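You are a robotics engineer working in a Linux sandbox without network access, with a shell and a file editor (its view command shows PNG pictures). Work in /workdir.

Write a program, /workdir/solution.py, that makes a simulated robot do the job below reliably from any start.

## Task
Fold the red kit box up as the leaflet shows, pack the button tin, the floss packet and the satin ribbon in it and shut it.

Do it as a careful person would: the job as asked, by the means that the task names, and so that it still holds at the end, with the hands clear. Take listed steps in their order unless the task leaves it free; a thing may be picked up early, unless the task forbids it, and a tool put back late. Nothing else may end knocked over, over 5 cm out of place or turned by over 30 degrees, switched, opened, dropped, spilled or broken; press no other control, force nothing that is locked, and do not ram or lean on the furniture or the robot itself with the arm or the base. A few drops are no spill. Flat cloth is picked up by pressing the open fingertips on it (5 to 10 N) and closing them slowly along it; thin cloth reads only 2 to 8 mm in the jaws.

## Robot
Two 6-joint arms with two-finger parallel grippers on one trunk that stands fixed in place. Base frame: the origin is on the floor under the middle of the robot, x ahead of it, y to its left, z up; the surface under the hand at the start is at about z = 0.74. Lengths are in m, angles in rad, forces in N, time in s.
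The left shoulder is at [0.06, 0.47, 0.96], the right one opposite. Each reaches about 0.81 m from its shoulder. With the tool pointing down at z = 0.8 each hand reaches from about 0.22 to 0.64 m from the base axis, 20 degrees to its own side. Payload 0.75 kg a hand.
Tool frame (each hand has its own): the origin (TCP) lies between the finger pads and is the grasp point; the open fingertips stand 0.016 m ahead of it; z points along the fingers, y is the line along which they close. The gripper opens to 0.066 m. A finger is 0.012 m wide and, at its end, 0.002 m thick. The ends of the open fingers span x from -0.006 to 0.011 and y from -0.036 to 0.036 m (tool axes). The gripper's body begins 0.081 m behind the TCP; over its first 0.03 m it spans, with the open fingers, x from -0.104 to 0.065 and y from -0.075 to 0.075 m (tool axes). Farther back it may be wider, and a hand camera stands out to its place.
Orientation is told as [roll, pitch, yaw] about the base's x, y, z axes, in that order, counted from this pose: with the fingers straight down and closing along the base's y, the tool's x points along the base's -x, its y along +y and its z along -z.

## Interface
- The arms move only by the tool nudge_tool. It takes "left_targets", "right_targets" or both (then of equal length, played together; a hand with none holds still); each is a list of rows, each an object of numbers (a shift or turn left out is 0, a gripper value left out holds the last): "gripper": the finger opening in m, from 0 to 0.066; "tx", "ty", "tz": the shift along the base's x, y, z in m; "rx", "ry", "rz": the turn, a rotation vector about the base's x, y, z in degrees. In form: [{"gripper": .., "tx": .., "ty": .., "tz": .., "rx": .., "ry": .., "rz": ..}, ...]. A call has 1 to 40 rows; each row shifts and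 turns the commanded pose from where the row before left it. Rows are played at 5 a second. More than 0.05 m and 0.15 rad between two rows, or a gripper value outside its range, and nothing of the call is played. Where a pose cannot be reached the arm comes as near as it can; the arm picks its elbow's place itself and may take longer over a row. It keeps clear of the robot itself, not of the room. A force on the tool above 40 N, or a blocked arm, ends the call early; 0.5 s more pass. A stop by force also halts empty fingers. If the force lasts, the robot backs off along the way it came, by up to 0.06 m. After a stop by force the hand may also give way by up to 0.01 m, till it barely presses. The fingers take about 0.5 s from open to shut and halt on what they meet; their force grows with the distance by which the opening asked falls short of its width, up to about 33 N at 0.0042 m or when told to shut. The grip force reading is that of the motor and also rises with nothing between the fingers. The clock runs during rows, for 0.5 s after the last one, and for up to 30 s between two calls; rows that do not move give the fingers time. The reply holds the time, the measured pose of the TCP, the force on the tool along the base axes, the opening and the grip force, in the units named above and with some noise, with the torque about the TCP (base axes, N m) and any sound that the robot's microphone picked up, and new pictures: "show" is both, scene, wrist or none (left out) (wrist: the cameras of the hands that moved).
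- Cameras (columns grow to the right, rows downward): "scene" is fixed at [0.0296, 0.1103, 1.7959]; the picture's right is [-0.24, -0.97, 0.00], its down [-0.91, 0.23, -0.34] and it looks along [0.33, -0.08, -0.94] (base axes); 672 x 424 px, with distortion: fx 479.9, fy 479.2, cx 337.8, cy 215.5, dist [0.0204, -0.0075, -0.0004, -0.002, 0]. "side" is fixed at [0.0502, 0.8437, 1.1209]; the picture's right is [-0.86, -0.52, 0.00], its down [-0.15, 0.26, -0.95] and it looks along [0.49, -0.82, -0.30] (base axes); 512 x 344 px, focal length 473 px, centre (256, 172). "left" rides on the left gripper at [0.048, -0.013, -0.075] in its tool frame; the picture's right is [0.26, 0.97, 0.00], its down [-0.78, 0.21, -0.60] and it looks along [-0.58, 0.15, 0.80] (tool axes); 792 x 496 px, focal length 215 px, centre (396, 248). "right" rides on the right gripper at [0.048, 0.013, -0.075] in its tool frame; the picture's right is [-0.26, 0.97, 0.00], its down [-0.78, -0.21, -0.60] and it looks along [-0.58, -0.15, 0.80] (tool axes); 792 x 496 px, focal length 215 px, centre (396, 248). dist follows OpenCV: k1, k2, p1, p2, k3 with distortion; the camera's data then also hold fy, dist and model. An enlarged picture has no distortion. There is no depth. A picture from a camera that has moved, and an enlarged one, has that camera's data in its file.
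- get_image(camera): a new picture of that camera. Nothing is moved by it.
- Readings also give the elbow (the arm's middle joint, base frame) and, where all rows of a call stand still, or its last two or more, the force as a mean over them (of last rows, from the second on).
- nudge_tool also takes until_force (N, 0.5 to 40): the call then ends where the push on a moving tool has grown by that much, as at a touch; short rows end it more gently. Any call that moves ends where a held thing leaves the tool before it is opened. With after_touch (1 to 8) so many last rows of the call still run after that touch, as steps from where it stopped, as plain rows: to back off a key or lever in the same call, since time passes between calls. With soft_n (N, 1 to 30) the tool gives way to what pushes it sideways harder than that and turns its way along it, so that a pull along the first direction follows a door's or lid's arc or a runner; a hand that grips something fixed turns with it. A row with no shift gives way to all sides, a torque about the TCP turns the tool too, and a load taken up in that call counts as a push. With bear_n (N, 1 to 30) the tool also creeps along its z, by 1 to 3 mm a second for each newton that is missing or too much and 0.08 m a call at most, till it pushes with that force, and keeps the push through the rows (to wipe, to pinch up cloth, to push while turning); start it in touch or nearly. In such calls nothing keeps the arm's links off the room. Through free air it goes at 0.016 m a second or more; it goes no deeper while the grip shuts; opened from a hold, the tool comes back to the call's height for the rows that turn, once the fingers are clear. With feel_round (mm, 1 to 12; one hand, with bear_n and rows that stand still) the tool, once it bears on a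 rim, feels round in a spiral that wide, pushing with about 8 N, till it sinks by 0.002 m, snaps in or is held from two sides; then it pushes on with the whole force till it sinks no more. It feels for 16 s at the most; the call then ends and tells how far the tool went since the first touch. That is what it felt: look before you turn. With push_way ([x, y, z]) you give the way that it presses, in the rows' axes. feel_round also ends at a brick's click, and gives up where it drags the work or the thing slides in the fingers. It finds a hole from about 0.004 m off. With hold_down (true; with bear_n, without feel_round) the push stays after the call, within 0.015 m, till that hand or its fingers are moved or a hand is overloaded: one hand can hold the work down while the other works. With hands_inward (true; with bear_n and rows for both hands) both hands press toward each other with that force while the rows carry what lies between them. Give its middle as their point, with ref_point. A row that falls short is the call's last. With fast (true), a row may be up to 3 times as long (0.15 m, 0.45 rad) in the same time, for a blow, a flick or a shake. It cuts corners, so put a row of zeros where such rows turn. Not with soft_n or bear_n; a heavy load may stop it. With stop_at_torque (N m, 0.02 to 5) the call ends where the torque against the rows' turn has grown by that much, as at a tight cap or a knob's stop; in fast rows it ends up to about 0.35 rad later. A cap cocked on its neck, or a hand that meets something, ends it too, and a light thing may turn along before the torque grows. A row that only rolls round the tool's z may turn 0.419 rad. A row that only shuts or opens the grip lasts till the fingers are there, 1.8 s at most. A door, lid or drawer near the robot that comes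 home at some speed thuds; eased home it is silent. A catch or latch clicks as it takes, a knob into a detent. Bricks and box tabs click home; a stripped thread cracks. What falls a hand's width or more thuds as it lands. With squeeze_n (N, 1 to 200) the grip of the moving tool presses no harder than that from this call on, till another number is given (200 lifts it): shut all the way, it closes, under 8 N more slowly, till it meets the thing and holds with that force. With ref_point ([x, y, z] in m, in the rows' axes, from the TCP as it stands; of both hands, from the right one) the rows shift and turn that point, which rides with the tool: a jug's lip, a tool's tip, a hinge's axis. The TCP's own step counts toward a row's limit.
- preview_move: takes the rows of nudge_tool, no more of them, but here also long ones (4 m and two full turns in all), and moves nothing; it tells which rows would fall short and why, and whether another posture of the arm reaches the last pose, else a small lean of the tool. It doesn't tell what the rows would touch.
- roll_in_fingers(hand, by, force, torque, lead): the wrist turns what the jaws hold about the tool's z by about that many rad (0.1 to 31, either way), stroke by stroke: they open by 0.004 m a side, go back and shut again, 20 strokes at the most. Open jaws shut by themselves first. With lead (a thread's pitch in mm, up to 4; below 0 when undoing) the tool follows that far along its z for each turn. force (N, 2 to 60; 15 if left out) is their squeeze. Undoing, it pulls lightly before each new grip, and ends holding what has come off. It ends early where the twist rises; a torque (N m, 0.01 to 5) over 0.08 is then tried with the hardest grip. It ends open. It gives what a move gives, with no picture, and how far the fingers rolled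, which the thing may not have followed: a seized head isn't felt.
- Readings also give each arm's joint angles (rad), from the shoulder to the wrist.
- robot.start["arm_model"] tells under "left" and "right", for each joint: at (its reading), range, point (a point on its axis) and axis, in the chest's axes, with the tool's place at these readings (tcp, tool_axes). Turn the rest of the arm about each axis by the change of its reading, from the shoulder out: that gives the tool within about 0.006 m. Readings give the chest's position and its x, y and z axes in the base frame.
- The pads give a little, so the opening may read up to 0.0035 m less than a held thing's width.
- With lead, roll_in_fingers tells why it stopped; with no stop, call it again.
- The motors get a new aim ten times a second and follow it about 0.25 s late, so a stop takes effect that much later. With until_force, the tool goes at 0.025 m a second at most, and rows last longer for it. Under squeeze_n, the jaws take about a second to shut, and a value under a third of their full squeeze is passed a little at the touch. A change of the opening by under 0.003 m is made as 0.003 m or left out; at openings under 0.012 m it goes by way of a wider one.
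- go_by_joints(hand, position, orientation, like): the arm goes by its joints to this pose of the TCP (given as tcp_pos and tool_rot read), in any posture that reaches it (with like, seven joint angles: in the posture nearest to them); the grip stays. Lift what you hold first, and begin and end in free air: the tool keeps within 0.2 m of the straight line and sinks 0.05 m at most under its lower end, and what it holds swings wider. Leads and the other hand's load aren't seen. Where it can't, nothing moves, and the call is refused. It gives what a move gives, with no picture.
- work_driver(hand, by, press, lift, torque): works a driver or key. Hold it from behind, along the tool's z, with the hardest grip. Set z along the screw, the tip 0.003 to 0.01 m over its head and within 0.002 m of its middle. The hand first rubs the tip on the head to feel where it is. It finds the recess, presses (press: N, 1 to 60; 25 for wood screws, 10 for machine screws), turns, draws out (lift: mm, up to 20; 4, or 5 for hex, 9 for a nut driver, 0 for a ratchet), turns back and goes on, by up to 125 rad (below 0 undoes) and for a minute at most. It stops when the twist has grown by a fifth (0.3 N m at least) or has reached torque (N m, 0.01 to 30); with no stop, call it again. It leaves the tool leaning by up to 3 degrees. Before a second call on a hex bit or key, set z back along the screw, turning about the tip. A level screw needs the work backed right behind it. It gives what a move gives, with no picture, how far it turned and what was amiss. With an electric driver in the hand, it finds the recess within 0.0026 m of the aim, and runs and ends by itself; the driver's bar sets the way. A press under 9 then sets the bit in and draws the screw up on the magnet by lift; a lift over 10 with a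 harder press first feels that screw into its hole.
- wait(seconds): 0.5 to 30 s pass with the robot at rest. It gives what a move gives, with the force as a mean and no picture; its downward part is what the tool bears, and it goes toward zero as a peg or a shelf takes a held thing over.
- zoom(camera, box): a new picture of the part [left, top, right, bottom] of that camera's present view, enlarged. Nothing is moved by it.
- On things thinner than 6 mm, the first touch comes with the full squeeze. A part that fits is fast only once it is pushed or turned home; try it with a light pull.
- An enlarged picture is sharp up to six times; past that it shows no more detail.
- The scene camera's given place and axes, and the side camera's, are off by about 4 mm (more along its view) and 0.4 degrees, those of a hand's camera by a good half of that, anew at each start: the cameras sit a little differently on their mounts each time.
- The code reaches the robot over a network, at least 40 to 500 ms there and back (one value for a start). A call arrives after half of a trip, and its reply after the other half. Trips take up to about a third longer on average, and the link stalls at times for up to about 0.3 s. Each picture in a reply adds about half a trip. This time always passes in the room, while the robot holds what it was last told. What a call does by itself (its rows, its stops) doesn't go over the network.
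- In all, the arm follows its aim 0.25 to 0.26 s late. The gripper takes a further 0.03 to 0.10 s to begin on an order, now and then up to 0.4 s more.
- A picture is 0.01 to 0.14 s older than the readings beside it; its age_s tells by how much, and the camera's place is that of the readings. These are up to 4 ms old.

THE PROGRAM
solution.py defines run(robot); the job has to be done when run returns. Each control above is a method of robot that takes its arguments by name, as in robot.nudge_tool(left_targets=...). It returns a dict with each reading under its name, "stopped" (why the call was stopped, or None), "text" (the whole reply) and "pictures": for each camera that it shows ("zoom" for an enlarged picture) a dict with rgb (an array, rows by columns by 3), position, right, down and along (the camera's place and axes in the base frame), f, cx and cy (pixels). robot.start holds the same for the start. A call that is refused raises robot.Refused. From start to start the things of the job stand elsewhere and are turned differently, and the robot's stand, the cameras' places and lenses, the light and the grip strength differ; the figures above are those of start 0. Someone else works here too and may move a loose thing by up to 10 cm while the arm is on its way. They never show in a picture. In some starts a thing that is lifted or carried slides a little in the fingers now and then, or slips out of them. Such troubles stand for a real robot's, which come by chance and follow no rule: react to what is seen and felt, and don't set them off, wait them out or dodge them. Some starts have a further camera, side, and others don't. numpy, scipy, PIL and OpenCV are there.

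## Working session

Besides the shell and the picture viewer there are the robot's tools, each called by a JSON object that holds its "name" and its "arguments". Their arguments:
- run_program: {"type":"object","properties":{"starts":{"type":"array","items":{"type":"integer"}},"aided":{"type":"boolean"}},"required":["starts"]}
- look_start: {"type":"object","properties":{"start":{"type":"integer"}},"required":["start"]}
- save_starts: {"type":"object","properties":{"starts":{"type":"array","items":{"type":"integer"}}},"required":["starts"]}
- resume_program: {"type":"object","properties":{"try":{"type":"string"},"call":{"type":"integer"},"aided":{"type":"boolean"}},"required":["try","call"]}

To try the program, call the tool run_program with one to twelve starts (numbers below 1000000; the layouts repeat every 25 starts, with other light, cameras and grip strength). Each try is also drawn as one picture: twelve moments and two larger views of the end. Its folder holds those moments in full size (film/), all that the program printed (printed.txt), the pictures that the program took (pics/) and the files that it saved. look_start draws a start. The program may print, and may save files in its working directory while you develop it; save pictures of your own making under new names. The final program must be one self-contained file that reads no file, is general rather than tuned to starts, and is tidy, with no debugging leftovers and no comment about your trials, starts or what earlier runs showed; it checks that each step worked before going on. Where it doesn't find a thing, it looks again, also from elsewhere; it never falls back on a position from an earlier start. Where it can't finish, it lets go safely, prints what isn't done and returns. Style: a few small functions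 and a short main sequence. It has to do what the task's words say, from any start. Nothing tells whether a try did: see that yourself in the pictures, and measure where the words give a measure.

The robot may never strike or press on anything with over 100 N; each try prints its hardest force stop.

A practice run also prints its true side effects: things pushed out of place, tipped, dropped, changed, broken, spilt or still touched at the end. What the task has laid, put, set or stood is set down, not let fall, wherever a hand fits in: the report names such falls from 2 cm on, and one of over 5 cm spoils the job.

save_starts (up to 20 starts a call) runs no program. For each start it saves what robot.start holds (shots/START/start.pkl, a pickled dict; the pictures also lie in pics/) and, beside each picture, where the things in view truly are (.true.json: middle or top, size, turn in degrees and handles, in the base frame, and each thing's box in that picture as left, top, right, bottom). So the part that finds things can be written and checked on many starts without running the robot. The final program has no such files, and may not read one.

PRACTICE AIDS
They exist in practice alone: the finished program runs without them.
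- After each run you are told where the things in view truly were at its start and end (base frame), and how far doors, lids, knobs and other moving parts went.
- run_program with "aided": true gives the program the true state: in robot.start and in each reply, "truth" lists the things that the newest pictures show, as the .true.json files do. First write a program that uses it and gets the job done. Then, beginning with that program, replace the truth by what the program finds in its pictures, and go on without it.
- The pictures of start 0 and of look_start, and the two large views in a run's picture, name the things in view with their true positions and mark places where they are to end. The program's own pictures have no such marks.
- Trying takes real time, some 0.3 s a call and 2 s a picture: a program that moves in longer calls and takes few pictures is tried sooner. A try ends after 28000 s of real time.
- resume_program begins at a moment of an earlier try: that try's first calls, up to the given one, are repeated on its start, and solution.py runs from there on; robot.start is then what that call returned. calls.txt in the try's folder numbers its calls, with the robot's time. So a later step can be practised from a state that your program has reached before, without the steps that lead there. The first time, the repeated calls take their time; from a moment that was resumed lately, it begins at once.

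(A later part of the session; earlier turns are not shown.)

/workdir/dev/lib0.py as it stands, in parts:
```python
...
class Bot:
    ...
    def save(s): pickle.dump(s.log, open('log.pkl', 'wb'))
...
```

```bash
cd /workdir; cat src/g_pack.py
```

```text
# --------------------------------------------------------------- the items

PLACES_IN_BOX = {TIN: (28, 30), FLOSS: (-30, 23), SPOOL: (21, -42)}
WORK_AREAS = [(595, -320, 165), (535, -395, 275)]  # far limit, limit on the lid's side, limit on the front's
GRASP_HEIGHT = 4
HAND_OUTLINE = [(-115, 0, 0), (0, 78, 0), (62, 0, 0), (0, -78, 0)]


def half_spans(name, yaw):
    """How far an item that is turned by yaw reaches along x and along y."""
    return norm(about_z(np.radians(yaw))[:2, :2] * ITEMS[name], axis=1) / 2


def in_work_area(job, places, spans):
    x, y = places[..., 0], job.side * places[..., 1]
    return np.any([(x < far + spans[0]) & (low - spans[1] < y) & (y < high + spans[1])
                   for far, low, high in WORK_AREAS], axis=0)


def over_card(box, places):
    """Which of these places on the table the box covers."""
    return (first_hit(panel_frames(box), 1e5 * Z, level(places, 0).reshape(-1, 3))[0] >= 0).reshape(places.shape[:-1])


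def in_the_way(job, name):
    """Whether an item lies where the folding needs room, or on the card, which would drag it along."""
    place = job.items[name]
    footprint = np.mgrid[-0.5:0.5:5j, -0.5:0.5:5j].T * ITEMS[name] @ about_z(np.radians(place[2]))[:2, :2].T
    return in_work_area(job, place, half_spans(name, place[2])) or over_card(job.box, footprint + place[:2]).any()


def in_box(job, name):
    place = job.items[name]
    middle = carry(inv(job.box.frame), level(place[:2], 0))[:2]
    return np.all(abs(middle) + half_spans(name, place[2] - job.box.yaw) < 86)


def room_around(job, name, places):
    """The distance from these places to the nearest other item."""
    return np.min([norm(places - place[:2], axis=-1) for other, place in job.items.items() if other != name], axis=0)


def locate(job, name):
    job.items[name] = search(job, "the " + name, lambda view: find_item(view, name))


def sight(job, view, name, expected=None):
    """Note where the view shows an item. False if it doesn't."""
    place = find_item(view, name, job.items.get(name, 0 * Z) if expected is None else expected)
    if place is not None:
        job.items[name] = place
    return place is not None


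def clear_of_obstacles(job, T):
    """The gripper's body is high enough to overhang the foot of the leaflet, which leans back."""
    corners = carry(T, HAND_OUTLINE)[:, :2]
    return all(xy[0] < 632 or norm(job.obstacles - xy, axis=1).min(initial=99) > 30 for xy in corners)


def upright_over(job, arm, place, yaws):
    """The easiest pose with the fingers straight down around an item at this place, or None."""
    poses = [pose(level(place[:2], GRASP_HEIGHT + 16), tool_axes(Z, about_z(np.radians(yaw))[:, 0])) for yaw in yaws]
    farther = pose([5, -5 * arm.side, 0])
    poses = [T for T in poses if arm.reaches(T, farther @ T, raised(T, 75)) and clear_of_obstacles(job, T)]
    return min(poses, key=lambda T: norm(rotation_between(arm.goal, T)), default=None)


def leaning_onto(job, arm, name):
    """The pose for an item that is too far off for an upright grasp: around the spool, or on top of the others."""
    place = level(job.items[name][:2], GRASP_HEIGHT if name == SPOOL else ITEM_HEIGHT)
    home = unit((arm.shoulder - place) * [1, 1, 0])
    for short, lean in product((0, 4, 8, 12), np.arange(0.4, 1.3, 0.05)):
        R = tool_axes(Z + lean * home, -home)
        T = pose(place + short * home - fingertip(R, SHUT, toward=[-Z]), R)
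        if arm.reaches(pose(-7 * home) @ T, T, raised(T, 75)):
            return T
    raise Trouble(f"the {name} is out of reach")


def approach(job, arm, name):
    place = job.items[name]
    T = upright_over(job, arm, place, range(0, 360, 30) if name == SPOOL else (place[2], place[2] + 180))
    return leaning_onto(job, arm, name) if T is None else T


def leans(T):
    return T[2, 2] > -0.99


def close_in(job, arm, name, height):
    """Come down over an item, and follow it if it has been moved. Returns the pose at it, or None if it is lost."""
    T = approach(job, arm, name)
    job.fly(arm, raised(T, height), OPEN)
    for attempt in range(5):
        if not sight(job, job.view(arm), name):
            break
        T = leaning_onto(job, arm, name) if attempt and leans(T) else approach(job, arm, name)
        if norm((raised(T, 28) - arm.goal)[:3, 3]) < 5 and norm(rotation_between(arm.goal, T)) < 6:
            return T
        arm.fly(raised(T, 28), height=85)
    return None


def pull_in(job, arm, name, T):
    """Slide an item toward the shoulder: the spool between the fingers, the others under a fingertip."""
    place, home = job.items[name][:2], unit((arm.shoulder - T[:3, 3]) * [1, 1, 0])
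    ways = [70 * about_z(angle) @ home for angle in (0, 0.4, -0.4, 0.8, -0.8)]
    way = max(ways, key=lambda way: min(105, room_around(job, name, place + way[:2])))
    while not arm.reaches(pose(way) @ T, raised(pose(way) @ T, 30)) and norm(way) > 5:
        way *= 0.8
    if name != SPOOL:
        T = pose(-4 * home) @ T
        arm.grip(SHUT)
        arm.send(arm.move(T, speed=30) + arm.bear(-7 * Z) + arm.move(pose(way) @ T))
        let_up(arm)
    elif grasp(arm, name, T):
        arm.go(pose(way) @ arm.goal)
        release(arm)
    job.items[name][:2] += way[:2]


def grasp(arm, name, T):
    """Take the item that the hand is right over. False if the fingers don't find it."""
    arm.go(pose((arm.goal - arm.tool)[:3, 3]) @ T, speed=30)
    if abs(arm.grip(SHUT, squeeze=8) - ITEMS[name][1]) < 7:
        arm.taken_at = arm.goal
    else:
        arm.grip(OPEN)
    return arm.taken_at is not None


def release(arm):
    arm.grip(min(OPEN, arm.opening + 12))
    arm.taken_at = None
    arm.go(arm.above(arm.goal, 90), speed=80)


def carry_to(job, arm, place, rim, height):
    """Carry the held item at this height to just over the rim around a place."""
    T = upright_over(job, arm, place, (place[2], place[2] + 180))
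    if T is None:
        raise Trouble(f"the {arm.name} hand can't set anything down at {np.round(place[:2])}")
    if arm.goal[0, 3] > 530:
        arm.fly(pose((510 - arm.goal[0, 3]) * X) @ arm.above(arm.goal, height), height=height)
    arm.fly(raised(T, rim + 14), height=height)


def set_down(job, arm, name, place, floor):
    """See how the item sits in the fingers, set it down at the place, and see where it lies."""
    drop = arm.tool[2, 3] - (TABLE + GRASP_HEIGHT + 16)
    held = find_item(job.view(arm), name, arm.tool[:3, 3], ITEM_HEIGHT + drop)
    over = pose([*(place[:2] - (arm.tool[:2, 3] if held is None else held[:2])), 0]) @ arm.goal
    arm.go(raised(over, -5), raised(over, floor - drop), speed=40)
    release(arm)
    arm.grip(OPEN)
    if not sight(job, job.view(arm), name, place):
        locate(job, name)


def hand_for(job, name):
    left, right = job.arms
    return left if job.items[name][1] > 0 else right


def relocate(job, name, done, put):
    """Pick an item up and put it elsewhere, till it is seen to lie where it should."""
    for attempt in range(8):
        if done():
            return
        arm = hand_for(job, name)
        park(arm.other)
        T = close_in(job, arm, name, 70 - 18 * (attempt % 2))
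        if T is None:
            locate(job, name)
        elif leans(T):
            pull_in(job, arm, name, T)
        elif not done() and grasp(arm, name, T):
            put(arm)
    raise Trouble(f"the {name} can't be moved")


def parking_place(job, view, name):
    """A bare spot in reach, on the item's side of the table, that the folding doesn't need; or None."""
    arm = hand_for(job, name)
    bare = bare_table(view) | (norm(MAP - job.items[name][:2], axis=-1) < 0.5 * ITEMS[name][0] + 8)
    bare &= ~over_card(job.box, MAP)
    free = (cv2.erode(np.uint8(bare), np.ones((48, 26))) > 0) & ~in_work_area(job, MAP, (55, 36))
    free &= (room_around(job, name, MAP) > 105) & (abs(MAP[..., 0] - 435) < 135) & (arm.side * MAP[..., 1] > 0)
    spots = sorted(MAP[free], key=lambda spot: norm(spot - (450, 400 * arm.side)))
    return next((spot for spot in spots if upright_over(job, arm, spot, (0, 180)) is not None), None)


def move_aside(job, name):
    def put(arm):
        carry_to(job, arm, spot, 0, max(62, job.box.top + 40))
        set_down(job, arm, name, spot, 0)
        park(arm)

    if in_the_way(job, name):
        spot = np.r_[search(job, "room for the " + name, lambda view: parking_place(job, view, name)), 0]
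        relocate(job, name, lambda: not in_the_way(job, name), put)


def clear_table(job):
    """Move the items out of the part of the table that the folding needs."""
    view = job.scene()
    for name in ITEMS:
        if not sight(job, view, name) and name not in job.items:
            locate(job, name)
    for name in sorted(ITEMS, key=lambda name: job.items[name][0]):
        move_aside(job, name)


def pack(job, name):
    def spot():
        x, y = PLACES_IN_BOX[name]
        return np.r_[carry(job.box.frame, (x, job.side * y, 0))[:2], job.box.yaw + 90]

    def put(arm):
        carry_to(job, arm, spot(), 53, 90 if arm is job.front else job.box.top + 42)
        y = job.box.frame[1, 3]
        look(job, arm)
        job.box.frame[1, 3] = y  # the item and the fingers hide the walls that would tell y
        set_down(job, arm, name, spot(), CARD)

    relocate(job, name, lambda: in_box(job, name), put)
```

View /tmp/w/ends.png

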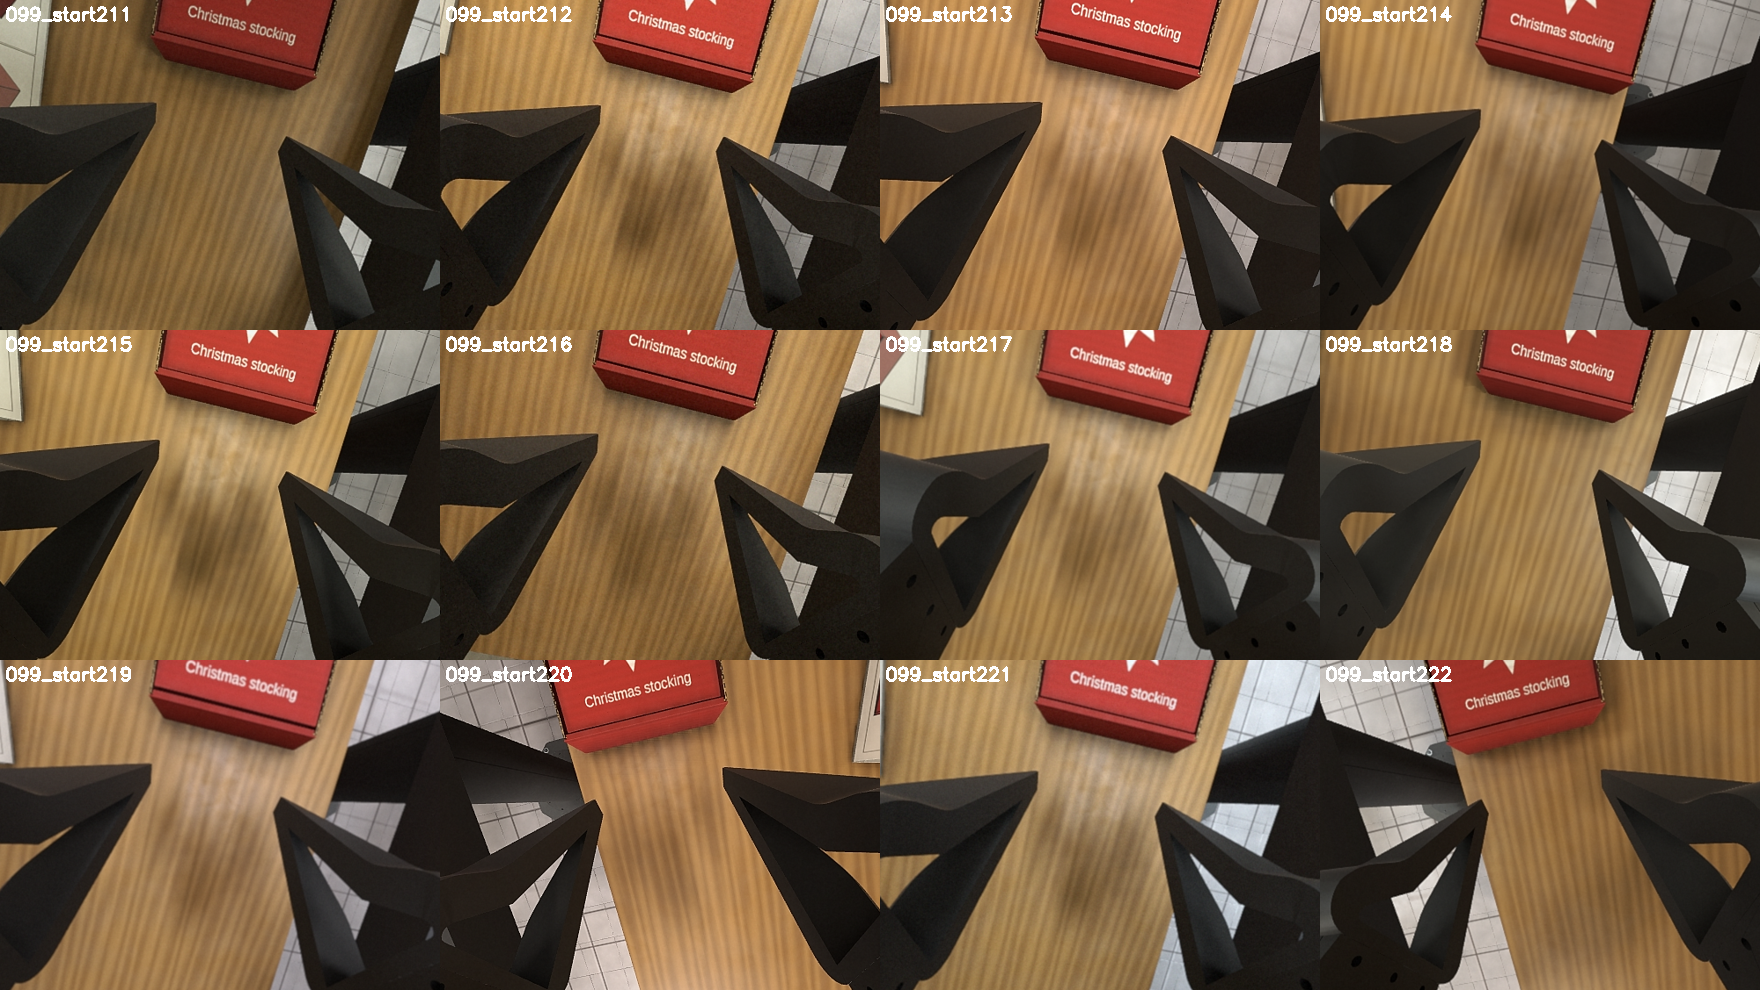

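```bash
cd /workdir; ls runs/099_start221 runs/099_start221/pics | tail -70; grep -n "left the tool" runs/099_start221/calls.txt | cut -c1-300; wc -l runs/099_start221/calls.txt; cat src/y_main.py
```

```text
387_right.json
387_right.png
388_scene.json
388_scene.png
393_right.json
393_right.png
399_right.json
399_right.png
400_scene.json
400_scene.png
408_left.json
408_left.png
409_scene.json
409_scene.png
416_left.json
416_left.png
417_scene.json
417_scene.png
421_right.json
421_right.png
433_right.json
433_right.png
441_right.json
441_right.png
445_left.json
445_left.png
447_left.json
447_left.png
451_left.json
451_left.png
452_left.json
452_left.png
457_left.json
457_left.png
462_left.json
462_left.png
464_left.json
464_left.png
468_left.json
468_left.png
479_left.json
479_left.png
483_left.json
483_left.png
485_left.json
485_left.png
489_left.json
489_left.png
490_left.json
490_left.png
495_left.json
495_left.png
498_right.json
498_right.png
500_right.json
500_right.png
513_left.json
513_left.png
516_right.json
516_right.png
519_scene.json
519_scene.png
522_scene.json
522_scene.png
525_left.json
525_left.png
543_left.json
543_left.png
544_left.json
544_left.png
502 runs/099_start221/calls.txt


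# ----------------------------------------------------------- the whole job

# Each step, with the place of the base (x, and y toward the front wall) at which the hands can do it.
STEPS = [
    ("find the blank", None, calibrate),
    ("fold the near side", (447, 0), partial(fold_side, end="near")),
    ("fold the far side", (375, 62), partial(fold_side, end="far")),
    ("turn the front ears in", (375, 62), fold_front_ears),
    ("fold the front wall", (391, -25), fold_front_wall),
    ("fold the inner wall", (391, -25), fold_inner_wall),
    ("stand the front wall up", (391, -25), stand_front_wall),
    ("lock the front wall", (391, -25), lock_front_wall),
    ("turn the far back ear in", (391, -25), partial(fold_back_ear, end="far")),
    ("turn the near back ear in", (420, 0), partial(fold_back_ear, end="near")),
    ("fold the back wall", (385, 85), fold_back_wall),
    ("fold the far wing", (390, 130), partial(fold_wing, end="far")),
    ("fold the near wing", (430, 170), partial(fold_wing, end="near")),
    ("fold the lid's flap", (430, 170), fold_lid_flap),
    ("stand the lid up", (392, 0), stand_lid),
    *(("pack the " + name, None, partial(pack, name=name)) for name in ITEMS),
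    ("shut the box", None, shut),
]


def bring(job, place, tolerance):
    """See to it that the items are out of the way and the box lies at this place."""
    target, ends = lying_at(place[0], place[1] * job.side, 0, job.side), [(0, 80, 0), (0, -220, 0)]
    for attempt in range(4):
        clear_table(job)
        if norm(carry(target, ends) - carry(job.box.frame, ends), axis=1).max() < tolerance:
            return
        slide(job, target)
        tolerance = 14
    raise Trouble("the box doesn't slide")


def let_go(job):
    """Put back what a hand carries, and take both hands away."""
    for arm in job.arms:
        arm.forget_unsent()
    for arm in sorted(job.arms, key=lambda arm: norm(arm.load)):
        if arm.taken_at is not None and arm.opening > 20:
            job.fly(arm, arm.taken_at)
            release(arm)
        arm.taken_at = None
        let_up(arm)
        arm.grip(min(OPEN, arm.opening + 12))
        arm.send(arm.rows(arm.toward(arm.goal @ pose(-25 * Z)), 50))
        park(arm)
        arm.take_up_slack(1)


def find_again(job):
    lids = [(34, 0), (84, 57), (90, 90)] if job.box.angles["back"] > 10 else [(0, 0)]
    shapes = [job.box.folded({"back": back, "lid": lid}) for back, lid in lids]
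    job.box = search(job, "the box", lambda view: find_box(view, shapes))


def start_afresh(job):
    """Let go and see where the box lies. While the front wall hangs loose, only the flat lid can tell."""
    let_go(job)
    if job.calibrated and job.box.front_hangs_loose:
        find_again(job)
        survey(job, job.rear, "flap", doubt=12)
        survey(job, job.front, "front", "inner")
    elif job.calibrated:
        try:
            survey(job, job.front, doubt=8)
        except Trouble:
            find_again(job)
            survey(job, job.front, doubt=12)


def persist(job, place, step):
    """Do a step; where it goes wrong, let go, look afresh and try again. False if it never works."""
    for attempt in range(5):
        try:
            if attempt:
                start_afresh(job)
            if place:
                bring(job, place, tolerance=14 if attempt < 2 else 4)
            step(job)
            return True
        except (Trouble, job.robot.Refused) as trouble:
            print("Trouble:", trouble)
    return False


def run(robot):
    job = Job(robot)
    for number, (_, place, step) in enumerate(STEPS):
        if not persist(job, place, step):
            print("Not done:", ", ".join(title for title, _, _ in STEPS[number:]))
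            break
    else:
        print("The box is folded, packed and shut.")
    with suppress(Trouble, robot.Refused):
        let_go(job)
```

```bash
cd /workdir; ls runs/099_start221; ls runs/099_start221/film; head -3 runs/099_start221/calls.txt | cut -c1-300; sed -n 425,475p runs/099_start221/calls.txt | cut -c1-260
```

```text
calls.txt
film
film.png
pics
printed.txt
solution.py
00_0s.png
01_65s.png
02_112s.png
03_215s.png
04_390s.png
05_542s.png
06_673s.png
07_828s.png
08_1018s.png
09_1248s.png
10_1334s.png
11_1432s.png
1 2.5 s nudge_tool
2 6.2 s nudge_tool
3 6.5 s get_image
425 1219.2 s nudge_tool
426 1221.3 s nudge_tool
427 1223.1 s nudge_tool
428 1225.0 s nudge_tool
429 1233.0 s nudge_tool
430 1234.1 s nudge_tool
431 1235.9 s nudge_tool
432 1237.3 s nudge_tool
433 1241.8 s nudge_tool
434 1242.0 s get_image
435 1243.6 s nudge_tool
436 1248.5 s nudge_tool
437 1248.8 s get_image
438 1251.1 s nudge_tool
439 1251.3 s get_image
440 1254.2 s nudge_tool
441 1257.4 s nudge_tool
442 1262.6 s nudge_tool
443 1263.0 s get_image
444 1263.5 s get_image
445 1267.2 s nudge_tool
446 1268.6 s nudge_tool
447 1270.8 s nudge_tool
448 1273.2 s nudge_tool
449 1273.5 s get_image
450 1280.2 s nudge_tool
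451 1284.8 s nudge_tool
452 1285.1 s get_image
453 1286.9 s nudge_tool
454 1287.2 s get_image
455 1289.7 s nudge_tool
456 1292.0 s nudge_tool
457 1295.7 s nudge_tool
458 1300.9 s nudge_tool
459 1302.1 s nudge_tool
460 1303.9 s nudge_tool
461 1305.3 s nudge_tool
462 1306.7 s nudge_tool
463 1308.5 s nudge_tool
464 1312.9 s nudge_tool
465 1317.2 s nudge_tool
466 1317.5 s get_image
467 1322.7 s nudge_tool
468 1327.1 s nudge_tool
469 1327.3 s get_image
470 1329.0 s nudge_tool
471 1333.6 s nudge_tool
472 1333.9 s get_image
473 1335.5 s nudge_tool
474 1336.8 s nudge_tool
475 1337.1 s get_image
```

```bash
cd /workdir; cat src/b_arm.py; grep -l "left the tool" runs/*/printed.txt | wc -l; grep "left the tool" runs/0[7-9]*/printed.txt | cut -c1-120
```

```text
# -------------------------------------------------------------------- arms

UPPER_ARM, ELBOW_BEND, FOREARM, HAND = np.hypot(300, 60), np.arctan2(60, 300), 300.0, 200.0
JOINT_LOW = np.array([-3.0, -1.7, 0.3, -2.8, 0.25, -2.95])
JOINT_HIGH = np.array([3.0, 1.19, 3.0, 2.8, 2.1, 2.95])
JOINT_LAG = np.array([6, 11, 7.5, 3, 2.5, 5]) * 1e-3
JOINT_DROOP = np.array([0, 21, 0, 0, 0, 0]) * 1e-3
JOINT_STIFFNESS = np.array([85, 240, 240, 60, 125, 40]) * 1e3
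OPEN, SHUT = 66.0, 0.0
ROW_TIME, STILL = 0.2, {"tx": 0.0}


def about_y(a):
    return np.array([[np.cos(a), 0, np.sin(a)], [0, 1, 0], [-np.sin(a), 0, np.cos(a)]])


def about_z(a):
    return np.array([[np.cos(a), -np.sin(a), 0], [np.sin(a), np.cos(a), 0], [0, 0, 1]])


def tool_axes(back, bulge):
    """Tool axes with the wrist toward `back` and the gripper's bulky side toward `bulge`."""
    z = -unit(back)
    y = unit(np.cross(bulge, z))
    return np.array([np.cross(y, z), y, z]).T


def fingertip(R, opening, finger=None, toward=(), depth=0):
    """Offset from the TCP to the fingertips' middle, or to the tip of the finger on the side `finger`.

    For each direction in `toward`, it is moved out to the surface of the fingers' last `depth` mm.
    """
    sides = (1, -1) if finger is None else (np.sign(R[:, 1] @ finger),)
    corners = np.array([R @ [x, side * (opening / 2 + y), 16 - d] for d in (0, depth) for side in sides
                        for x in (-3.5 - 0.4 * d, 7.5 + 0.25 * d) for y in (-0.35 + 0.1 * d, 1.15 + 0.45 * d)])
    middle = corners[:len(corners) // 2].mean(axis=0)
    return middle + sum((way * max((corners - middle) @ way) for way in toward), np.zeros(3))


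class Arm:
    """One arm: its kinematics, its calibration and the moves that it makes."""

    def __init__(self, robot, name):
        self.robot, self.name = robot, name
        self.side = 1 if name == "left" else -1
        self.shoulder = np.array([60.0, 470.0 * self.side, 960.0])
        self.zero, self.mount = np.zeros(6), np.eye(4)
        self.other, self.taken_at, self.clicks = None, None, 0
        self.start_from(robot.start)

    def start_from(self, reply):
        """Plan on from the readings of an arm at rest, which hangs a little below its command."""
        self.take_readings(reply)
        self.planned, self.drag, self.load = self.joints, np.sign(JOINT_DROOP), np.zeros(3)
        self.aim = self.forward(self.joints - JOINT_DROOP)
        self.sent = self.planned, self.aim, self.drag, self.load

    def take_readings(self, reply):
        a, s = reply[self.name + "_joint angles"], self.side
        self.joints = np.array([-s * a[0], a[1], a[3], -s * a[4], a[5], -s * a[6]])
        self.opening = 1000 * reply[self.name + "_gripper_width"]

    def forward(self, q):
        forearm = about_z(q[0]) @ about_y(q[1] + q[2])
        R = forearm @ about_z(q[3]) @ about_y(q[4]) @ about_z(q[5])
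        elbow = self.shoulder + about_z(q[0]) @ about_y(q[1] + ELBOW_BEND)[:, 2] * UPPER_ARM
        return pose(elbow + forearm[:, 2] * FOREARM + R[:, 2] * HAND, R)

    def inverse(self, T):
        """The joint readings that put the tool at T, or None if it is out of reach."""
        w = T[:3, 3] - T[:3, 2] * HAND - self.shoulder
        d = norm(w)
        if not 100 < d < UPPER_ARM + FOREARM:
            return None
        lift = np.arccos((UPPER_ARM ** 2 + d ** 2 - FOREARM ** 2) / (2 * UPPER_ARM * d))
        elbow = np.arccos((UPPER_ARM ** 2 + FOREARM ** 2 - d ** 2) / (2 * UPPER_ARM * FOREARM))
        q = [np.arctan2(w[1], w[0]), np.arccos(w[2] / d) - lift - ELBOW_BEND, np.pi - elbow + ELBOW_BEND]
        M = (about_z(q[0]) @ about_y(q[1] + q[2])).T @ T[:3, :3]
        q += [np.arctan2(M[1, 2], M[0, 2]), np.arccos(np.clip(M[2, 2], -1, 1)), np.arctan2(M[2, 1], -M[2, 0])]
        q = np.array(q) - self.zero
        return q if np.all((JOINT_LOW < q) & (q < JOINT_HIGH)) else None

    def reaches(self, *poses):
        return all(self.inverse(T) is not None for T in poses)

    def solve(self, T):
        q = self.inverse(T)
        if q is None:
            raise Trouble(f"the {self.name} hand can't reach {T[:3, 3].round()}")
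        return q

    @property
    def goal(self):
        return self.forward(self.planned + self.zero)

    @property
    def tool(self):
        return self.forward(self.joints + self.zero)

    def command(self, q):
        """The joint command that, with sag, friction and the load, brings the joints to q."""
        T = self.forward(q)
        out = T[:2, 2] @ [np.cos(q[0]), np.sin(q[0])]
        upper, fore = np.sin(q[1] + ELBOW_BEND), np.sin(q[1] + q[2])
        sag = [0, 5.2 * upper + 24.5 * fore + 6.1 * out, 2.9 * fore + 1.3 * out, 0, 4.8 * out, 0]
        levers = np.array([carry(self.forward(q + dq) - T, 16 * Z) for dq in 1e-4 * np.eye(6)]) / 1e-4
        return q - 1e-3 * np.array(sag) + JOINT_LAG * self.drag + levers @ self.load / JOINT_STIFFNESS

    def line(self, start, *poses):
        """Joint path along straight lines from `start` through the poses."""
        return [self.solve(T) for A, B in zip((start, *poses), poses) for T in way_between(A, B)]

    def toward(self, T):
        """Joint path along as much of the straight line to T as is in reach."""
        return [self.planned, *map(self.solve, filter(self.reaches, way_between(self.goal, T)))]

    def rows(self, path, speeds, seconds=0.0):
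        """Rows that follow a joint path with a gentle start and end."""
        path = np.array([self.planned, *path])
        tools = [self.forward(q) for q in path]
        shift = norm(np.diff([T[:3, 3] for T in tools], axis=0), axis=1) / speeds
        swing = np.array([norm(rotation_between(A, B)) for A, B in zip(tools, tools[1:])]) / 30
        spin = abs(np.diff(path, axis=0)).max(axis=1) / 0.7
        clock = np.r_[0, np.cumsum(np.max([shift, swing, spin], axis=0) + 1e-9)]
        count = int(np.ceil(max(clock[-1], seconds) / ROW_TIME)) + 2
        k = np.arange(count)
        pace = np.cumsum(np.minimum(1, np.minimum((k + 1) / 2, (count - k) / 4)))
        times = pace / pace[-1] * clock[-1]
        return sum((self.step(np.array([np.interp(t, clock, joint) for joint in path.T])) for t in times), [])

    def step(self, q):
        """The rows that aim the joints at q."""
        self.drag = np.clip(self.drag + (q - self.planned) / 0.005, -1, 1)
        T = self.forward(self.command(q))
        step = np.r_[(T[:3, 3] - self.aim[:3, 3]) / 1000, rotation_between(self.aim, T)]
        parts = 1 + int(max(norm(step[:3]) / 0.049, norm(step[3:]) / 8.5))
        self.planned, self.aim = q, T
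        return [dict(zip(("tx", "ty", "tz", "rx", "ry", "rz"), (step / parts).tolist()))] * parts

    def bear(self, load):
        """The rows that make the fingertips push with this force from now on."""
        rows = []
        for self.load in np.linspace(self.load, load, 4)[1:]:
            rows += self.step(self.planned)
        return rows

    def move(self, *poses, speed=50, seconds=0.0):
        """The rows for straight lines through the poses."""
        return self.rows(self.line(self.goal, *poses), speed, seconds)

    def send(self, rows, **options):
        play({self: rows}, **options)

    def go(self, *poses, speed=50):
        self.send(self.move(*poses, speed=speed))

    def above(self, T, height):
        """T raised to a height over the table, and drawn toward the shoulder if the reach asks for it."""
        rise, home = max(0, TABLE + height - T[2, 3]), unit((self.shoulder - T[:3, 3]) * [1, 1, 0])
        options = [pose(rise * (Z + share * home)) @ T for share in (0, 0.15, 0.3, 0.6, 1)]
        return next(filter(self.reaches, options), options[0])

    def fly(self, T, opening=None, height=90):
        """Up, over through free air, and down to T."""
        above = self.above(T, height)
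        up = self.toward(self.above(self.goal, height))
        over = list(np.linspace(up[-1], self.solve(above), 30)[1:])
        down = self.line(above, T)
        rows = self.rows(up + over + down, np.repeat([120, 200, 120], [len(up), len(over), len(down)]))
        if opening is not None:
            clear = min(len(rows) - 1, 2 + len(up) // 4)
            rows[clear] = dict(rows[clear], gripper=opening / 1000)
        self.send(rows)
        self.take_up_slack(0.3)

    def forget_unsent(self):
        """Go back to the last command that the robot got, after a move couldn't be planned to its end."""
        self.planned, self.aim, self.drag, self.load = self.sent

    def take_up_slack(self, share):
        """In free air: put this share of the joints' error down to a drift of the command."""
        self.aim = self.forward(self.command(self.planned) + share * (self.joints - self.planned))

    def grip(self, opening, squeeze=200):
        """Set the fingers, and return the opening that they came to."""
        self.send([{"gripper": opening / 1000}, STILL], squeeze_n=squeeze)
        return self.opening


def play(plans, **options):
    """Play each arm's rows, all at the same time. A stop halts both arms, also the one that had no rows."""
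    count, first = max(map(len, plans.values())), next(iter(plans))
    for k in range(0, count, 40):
        targets = {arm.name + "_targets": (rows + [STILL] * count)[k:min(count, k + 40)] for arm, rows in plans.items()}
        reply = first.robot.nudge_tool(**targets, **options)
        first.clicks += str(reply.get("heard")).count("click")
        stop = reply["stopped"] or next((text for key, text in reply.items() if "out of reach" in key), None)
        if stop:
            for arm in (first, first.other) if reply["stopped"] else plans:
                arm.start_from(reply)
            raise Slip(stop) if "left the tool" in stop else Trouble(stop)
        for arm in plans:
            arm.take_readings(reply)
            arm.sent = arm.planned, arm.aim, arm.drag, arm.load
28
runs/070_start1/printed.txt:  #183 !! stopped in row 31 (left hand): the held thing left the tool; the commanded pose is
runs/070_start7/printed.txt:  #187 !! stopped in row 5 (left hand): the held thing left the tool; the commanded pose is 
runs/073_start97/printed.txt:Trouble: stopped in row 6 (left hand): the held thing left the tool; the commanded pose is 
runs/073_start99/printed.txt:Trouble: stopped in row 9 (left hand): the held thing left the tool; the commanded pose is 
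runs/078_start93/printed.txt:Trouble: stopped in row 5 (left hand): the held thing left the tool; the commanded pose is 
runs/083_start179/printed.txt:Trouble: stopped in row 2 (left hand): the held thing left the tool; the commanded pose is
runs/087_start176/printed.txt:  #201 !! stopped in row 11 (left hand): the held thing left the tool; the commanded pose 
runs/087_start176/printed.txt:  #202 !! stopped in row 3 (left hand): the held thing left the tool; the commanded pose i
runs/088_start177/printed.txt:  #182 !! stopped in row 14 (left hand): the held thing left the tool; the commanded pose 
runs/088_start177/printed.txt:  #183 !! stopped in row 1 (left hand): the held thing left the tool; the commanded pose i
runs/088_start179/printed.txt:  #71 !! stopped in row 6 (left hand): the held thing left the tool; the commanded pose is
runs/088_start179/printed.txt:Trouble: stopped in row 6 (left hand): the held thing left the tool; the commanded pose is
runs/089_start183/printed.txt:  #39 !! stopped in row 7 (left hand): the held thing left the tool; the commanded pose is
runs/089_start183/printed.txt:Trouble: stopped in row 7 (left hand): the held thing left the tool; the commanded pose is
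runs/089_start184/printed.txt:  #210 !! stopped in row 8 (right hand): the held thing left the tool; the commanded pose 
runs/089_start184/printed.txt:Trouble: stopped in row 8 (right hand): the held thing left the tool; the commanded pose i
runs/090_start181/printed.txt:  #202 !! stopped in row 10 (right hand): the held thing left the tool; the commanded pose
runs/099_start213/printed.txt:Trouble: stopped in row 12 (left hand): the held thing left the tool; the commanded pose i
runs/099_start221/printed.txt:Trouble: stopped in row 17 (right hand): the held thing left the tool; the commanded pose 
```

{"name": "save_starts", "arguments": {"starts": [221,213]}}

```text
shots/221: start.pkl, pics/000_scene.true.json, pics/000_right.true.json, pics/000_left.true.json, pics/000_side.true.json
shots/213: start.pkl, pics/000_scene.true.json, pics/000_right.true.json, pics/000_left.true.json, pics/000_side.true.json
```

```bash
cd /workdir; cat /tmp/w/full.py; cat /tmp/w/sheet.py; cat runs/099_start221/pics/498_right.json | head -40
```

```text
"""full.py run start [srcdir]: replay an unaided run's pictures through the program"""
import sys,glob,json,pickle,os,inspect
run_,start=sys.argv[1:3]; D=f'/workdir/runs/{run_}_start{start}'
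exec(compile(open(D+'/solution.py').read(),'solution.py','exec'))
from PIL import Image
np.set_printoptions(precision=1,suppress=True,linewidth=200)
def picture(f): return dict(json.load(open(f[:-3]+'json')),rgb=np.array(Image.open(f).convert('RGB')))
files=sorted(f for f in glob.glob(D+'/pics/*.png') if '/000' not in f)
CALLS=[l.split() for l in open(D+'/calls.txt') if l[0].isdigit()]
IMG=[int(c[0]) for c in CALLS if c[3]=='get_image']; assert len(IMG)==len(files)
class End(BaseException): pass
def where(): return '<'.join([s.function for s in inspect.stack(0)[2:12] if s.function not in ('send','go','play','persist','run','<lambda>','<module>')][:4])
class R:
    start=pickle.load(open(f'/workdir/shots/{start}/start.pkl','rb')); n=0; k=0
    class Refused(Exception): pass
    def wait(seconds): R.n+=1
    def nudge_tool(**kw):
        R.n+=1; r={'stopped':None}
        if LO<=R.n<=HI: print('   ',R.n,CALLS[R.n-1][1],' '.join(CALLS[R.n-1][3:])[:60],where())
        for a in job.arms:
            q,s=a.planned,a.side; r[a.name+'_joint angles']=[-s*q[0],q[1],0,q[2],-s*q[3],q[4],-s*q[5]]
            w=[x['gripper'] for x in kw.get(a.name+'_targets',[]) if 'gripper' in x]; r[a.name+'_gripper_width']=w[-1] if w else a.opening/1000
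        for fr in inspect.stack(0):
            L=fr.frame.f_locals
            if fr.function=='grasp' and kw.get('squeeze_n')==8: r[L['arm'].name+'_gripper_width']=ITEMS[L['name']][1]/1000
            if fr.function=='pinch_hem': r[job.front.name+'_gripper_width']=0.005; r['heard']='click click'
        return r
    def get_image(camera):
        R.n+=1; f=files[R.k]
        if IMG[R.k]!=R.n: print('   (call',R.n,'was',IMG[R.k],')'); R.n=IMG[R.k]
        if not f.endswith(camera+'.png'): print('DIVERGED',f,camera); raise End
        R.k+=1; p=picture(f); R.f=os.path.basename(f)[:3]
        if camera!='scene':
            a=job.arms[camera=='right']; z=a.zero; a.zero=np.zeros(6); q=a.inverse(View(p).camera@inv(cin[camera])); a.zero=z
            if q is not None: a.joints=q
        return {'pictures':{camera:p}}
LO,HI=map(int,os.environ.get('TRACE','0 0').split())
job=Job(R); cin={a.name:inv(a.forward(a.joints))@View(R.start['pictures'][a.name]).camera for a in job.arms}
def abbr(n): return ''.join(w[0] for w in n.split()) if ' ' in n else n
def brief(b): return f"({b.frame[0,3]:.0f},{b.frame[1,3]:.0f},{b.yaw:.1f}) "+' '.join(f"{abbr(n)}={a:.0f}" for n,a in b.angles.items() if abs(a)>1.5)
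_look,_agreement=look,agreement; LAST={}; LOOKS={}
def agreement(view,box): LAST.update(view=view,box=box,a=_agreement(view,box)); return LAST['a']
def look(job,arm,*c,doubt=3):
    before=job.box.folded({})
    try: _look(job,arm,*c,doubt=doubt)
    finally:
        LOOKS[int(R.f)]=dict(camera=LAST['view'].camera,file=files[R.k-1],before=(before.frame,before.angles),after=(LAST['box'].frame,dict(LAST['box'].angles)),creases=c,doubt=doubt)
        print(R.f,f'#{R.n}',c,brief(LAST['box']),f"a={LAST['a']:.2f}",where().replace('survey<',''))
try:
    for t,place,step in STEPS:
        print('==',t)
        if not persist(job,place,step): break
except (End,IndexError): pass
pickle.dump((LOOKS,job.scene_error,[(a.zero,a.mount) for a in job.arms]),open(f'/tmp/w/looks_{run_}_{start}.pkl','wb'))
import sys,numpy as np,cv2
from PIL import Image
d=sys.argv[1]; ims=[]
for n in sys.argv[2:]:
    im=np.array(Image.open(f'/workdir/runs/{d}/pics/{n}.png').convert('RGB').crop((146,0,646,376)).resize((440,330))); cv2.putText(im,n,(5,20),0,0.6,(255,255,255),2); ims.append(im)
while len(ims)%4: ims.append(0*ims[0])
Image.fromarray(np.vstack([np.hstack(ims[k:k+4]) for k in range(0,len(ims),4)])).save('/tmp/w/sheet.png')
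{"position": [0.5629, -0.3922, 0.908], "right": [0.3097, 0.9508, -0.007], "down": [0.7585, -0.2426, 0.6048], "along": [0.5734, -0.1927, -0.7963], "f": 215.1, "cx": 396.0, "cy": 248.0, "age_s": 0.023}
```

```bash
cd /workdir; (TRACE="360 470" python3 /tmp/w/full.py 099 221 > /tmp/w/t221.txt 2>&1 &  TRACE="0 600" python3 /tmp/w/full.py 099 213 > /tmp/w/t213.txt 2>&1; wait); sed -n '/stand the lid/,$p' /tmp/w/t221.txt | cut -c1-170 | head -130; echo ......; tail -30 /tmp/w/t213.txt | cut -c1-170
```

```text
== stand the lid up
    360 1028.9 nudge_tool fly<fly<slide<bring
    361 1035.1 nudge_tool slide<bring
    362 1037.7 nudge_tool slide<bring
    363 1040.7 nudge_tool fly<fly<stand_by<slide
    364 1043.8 nudge_tool fly<fly<stand_by<survey
408 #365 () (403,7,-0.7) front=90 rim=90 inner=180 flap=64 fs=90 ffe=90 fbe=98 fw=90 ns=90 nfe=90 nbe=99 nw=94 a=0.99 slide<bring
    367 1049.2 nudge_tool fly<fly<slide<bring
    368 1052.7 nudge_tool fly<fly<slide<bring
    369 1056.2 nudge_tool slide<bring
    370 1058.8 nudge_tool slide<bring
    371 1061.8 nudge_tool fly<fly<stand_by<slide
    372 1064.8 nudge_tool fly<fly<stand_by<survey
416 #373 () (391,-3,-0.7) front=90 rim=90 inner=180 flap=64 fs=90 ffe=90 fbe=98 fw=90 ns=90 nfe=90 nbe=99 nw=94 a=1.00 slide<bring
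    375 1069.6 nudge_tool fly<fly<press<hold
    376 1071.8 nudge_tool press<hold<stand_lid
    377 1073.2 nudge_tool fly<fly<stand_by<survey
421 #378 ('back',) (387,-2,-0.4) front=90 rim=90 inner=180 flap=64 fs=90 ffe=90 fbe=98 fw=90 ns=90 nfe=90 nbe=99 nw=94 a=0.97 stand_lid
    379 1078.7 nudge_tool fly<fly<lift_lid<stand_lid
    380 1081.5 nudge_tool grip<lift_lid<stand_lid
    381 1087.3 nudge_tool swing_lid<lift_lid<stand_lid
    383 1095.4 nudge_tool swing_lid<lift_lid<stand_lid
    385 1102.4 nudge_tool swing_lid<lift_lid<stand_lid
    386 1103.8 nudge_tool leave_flap<lift_lid<stand_lid
    387 1105.2 nudge_tool grip<leave_flap<lift_lid<stand_lid
    388 1107.8 nudge_tool leave_flap<lift_lid<stand_lid
    389 1112.2 nudge_tool fly<fly<stand_by<survey
433 #390 ('back',) (386,-3,-0.2) front=90 rim=90 inner=180 back=20 flap=64 fs=90 ffe=90 fbe=98 fw=90 ns=90 nfe=90 nbe=99 nw=94 a=0.94 stand_lid
    391 1118.3 nudge_tool fly<fly<raise_back_wall<stand_lid
    392 1125.3 nudge_tool raise_back_wall<stand_lid
    394 1139.7 nudge_tool stand_lid
    395 1142.1 nudge_tool stand_lid
    396 1148.0 nudge_tool fly<fly<stand_by<survey
441 #397 ('back',) (387,-6,-0.3) front=90 rim=90 inner=180 back=32 flap=64 fs=90 ffe=90 fbe=98 fw=90 ns=90 nfe=90 nbe=99 nw=94 a=0.97 stand_lid
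    398 1151.0 nudge_tool let_up<stand_lid
== pack the button tin
    399 1155.6 nudge_tool fly<park<relocate<pack
    400 1160.4 nudge_tool fly<fly<close_in<relocate
    402 1163.0 nudge_tool fly<close_in<relocate<pack
    404 1166.2 nudge_tool grasp<relocate<pack
    405 1169.0 nudge_tool grip<grasp<relocate<pack
    406 1172.9 nudge_tool fly<carry_to<put<relocate
451 #407 () (389,-2,-0.2) front=90 rim=90 inner=180 back=32 flap=64 fs=90 ffe=90 fbe=98 fw=90 ns=90 nfe=90 nbe=99 nw=94 a=0.98 put<relocate<pack
    409 1177.4 nudge_tool set_down<put<relocate<pack
    410 1178.6 nudge_tool grip<release<set_down<put
    411 1180.8 nudge_tool release<set_down<put<relocate
    412 1182.4 nudge_tool grip<set_down<put<relocate
== pack the floss packet
    414 1184.7 nudge_tool fly<park<relocate<pack
    415 1193.6 nudge_tool fly<fly<close_in<relocate
    416 1197.0 nudge_tool fly<fly<close_in<relocate
    418 1199.5 nudge_tool fly<close_in<relocate<pack
    420 1202.7 nudge_tool grasp<relocate<pack
    421 1206.0 nudge_tool grip<grasp<relocate<pack
    422 1211.1 nudge_tool fly<carry_to<put<relocate
468 #423 () (389,-3,-0.5) front=90 rim=90 inner=180 back=32 flap=64 fs=90 ffe=90 fbe=98 fw=90 ns=90 nfe=90 nbe=99 nw=94 a=0.36 put<relocate<pack
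Trouble: the box isn't where it should be
    424 1217.8 nudge_tool fly<fly<let_go<start_afresh
    425 1219.2 nudge_tool grip<release<let_go<start_afresh
    426 1221.3 nudge_tool release<let_go<start_afresh
    427 1223.1 nudge_tool grip<let_go<start_afresh
    428 1225.0 nudge_tool let_go<start_afresh
    429 1233.0 nudge_tool fly<park<let_go<start_afresh
    430 1234.1 nudge_tool grip<let_go<start_afresh
    431 1235.9 nudge_tool let_go<start_afresh
    432 1237.3 nudge_tool fly<park<let_go<start_afresh
    433 1241.8 nudge_tool fly<fly<stand_by<survey
479 #434 () (390,-3,-0.5) front=90 rim=90 inner=180 back=32 flap=64 fs=90 ffe=90 fbe=98 fw=90 ns=90 nfe=90 nbe=99 nw=94 a=0.99 start_afresh
    435 1243.6 nudge_tool fly<park<relocate<pack
    436 1248.5 nudge_tool fly<fly<close_in<relocate
    438 1251.1 nudge_tool fly<close_in<relocate<pack
    440 1254.2 nudge_tool grasp<relocate<pack
    441 1257.4 nudge_tool grip<grasp<relocate<pack
    442 1262.6 nudge_tool fly<carry_to<put<relocate
489 #443 () (389,-2,-0.2) front=90 rim=90 inner=180 back=32 flap=64 fs=90 ffe=90 fbe=98 fw=90 ns=90 nfe=90 nbe=99 nw=94 a=0.96 put<relocate<pack
    445 1267.2 nudge_tool set_down<put<relocate<pack
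    446 1268.6 nudge_tool grip<release<set_down<put
    447 1270.8 nudge_tool release<set_down<put<relocate
    448 1273.2 nudge_tool grip<set_down<put<relocate
== pack the satin ribbon
    450 1280.2 nudge_tool fly<park<relocate<pack
    451 1284.8 nudge_tool fly<fly<close_in<relocate
    453 1286.9 nudge_tool fly<close_in<relocate<pack
    455 1289.7 nudge_tool grasp<relocate<pack
    456 1292.0 nudge_tool grip<grasp<relocate<pack
    457 1295.7 nudge_tool fly<carry_to<put<relocate
    458 1300.9 nudge_tool fly<carry_to<put<relocate
   (call 459 was 466 )
DIVERGED /workdir/runs/099_start221/pics/513_left.png right
500 #466 () (389,-3,-0.2) front=90 rim=90 inner=180 back=32 flap=64 fs=90 ffe=90 fbe=98 fw=90 ns=90 nfe=90 nbe=99 nw=94 a=0.96 put<relocate<pack
......
    373 1156.3 nudge_tool raise_back_wall<stand_lid
    375 1171.1 nudge_tool stand_lid
    376 1173.5 nudge_tool stand_lid
    377 1179.6 nudge_tool fly<fly<stand_by<survey
423 #378 ('back',) (399,10,0.0) front=90 rim=90 inner=180 back=34 flap=63 fs=90 ffe=90 fbe=101 fw=90 ns=90 nfe=90 nbe=98 nw=95 a=0.97 stand_lid
    379 1183.3 nudge_tool let_up<stand_lid
== pack the button tin
    380 1188.1 nudge_tool fly<park<relocate<pack
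    381 1192.6 nudge_tool fly<fly<close_in<relocate
    383 1195.6 nudge_tool fly<close_in<relocate<pack
    385 1199.3 nudge_tool grasp<relocate<pack
    386 1202.3 nudge_tool grip<grasp<relocate<pack
    387 1206.6 nudge_tool fly<carry_to<put<relocate
   (call 388 was 395 )
441 #395 () (395,5,-0.2) front=90 rim=90 inner=180 back=34 flap=63 fs=90 ffe=90 fbe=101 fw=90 ns=90 nfe=90 nbe=98 nw=95 a=0.99 put<relocate<pack
   (call 396 was 398 )
Trouble: the left hand can't reach [431.  -7. 826.]
    399 1239.0 nudge_tool fly<fly<let_go<start_afresh
    400 1240.6 nudge_tool grip<release<let_go<start_afresh
    401 1241.1 get_image release<let_go<start_afresh
    402 1243.5 nudge_tool grip<let_go<start_afresh
    403 1248.5 nudge_tool let_go<start_afresh
    404 1249.0 get_image fly<park<let_go<start_afresh
    405 1251.8 nudge_tool grip<let_go<start_afresh
    406 1252.3 get_image let_go<start_afresh
    407 1255.5 nudge_tool fly<park<let_go<start_afresh
    408 1258.5 nudge_tool fly<fly<stand_by<survey
   (call 409 was 401 )
DIVERGED /workdir/runs/099_start213/pics/447_scene.png left
444 #401 () (395,10,-0.2) front=90 rim=90 inner=180 back=34 flap=63 fs=90 ffe=90 fbe=101 fw=90 ns=90 nfe=90 nbe=98 nw=95 a=0.99 start_afresh
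```

```bash
cd /workdir; python3 /tmp/w/sheet.py 099_start221 451_left 468_left 489_left 495_left 498_right 500_right 513_left 516_right; sed -n 385,398p runs/099_start213/calls.txt; python3 - <<'E'
from PIL import Image
a=Image.open('/workdir/runs/099_start221/film/09_1248s.png'); b=Image.open('/workdir/runs/099_start221/film/10_1334s.png'); print(a.size)
c=Image.new('RGB',(a.width*2,a.height)); c.paste(a,(0,0)); c.paste(b,(a.width,0)); c.save('/tmp/w/f.png')
E
```

```text
385 1199.3 s nudge_tool
386 1202.3 s nudge_tool
387 1206.6 s nudge_tool
388 1208.2 s nudge_tool
389 1210.2 s nudge_tool
390 1216.0 s nudge_tool
391 1217.4 s nudge_tool
392 1219.4 s nudge_tool
393 1221.0 s nudge_tool
394 1225.8 s nudge_tool
395 1226.3 s get_image
396 1228.2 s nudge_tool
397 1231.5 s nudge_tool
398 1232.0 s get_image
(640, 400)
```

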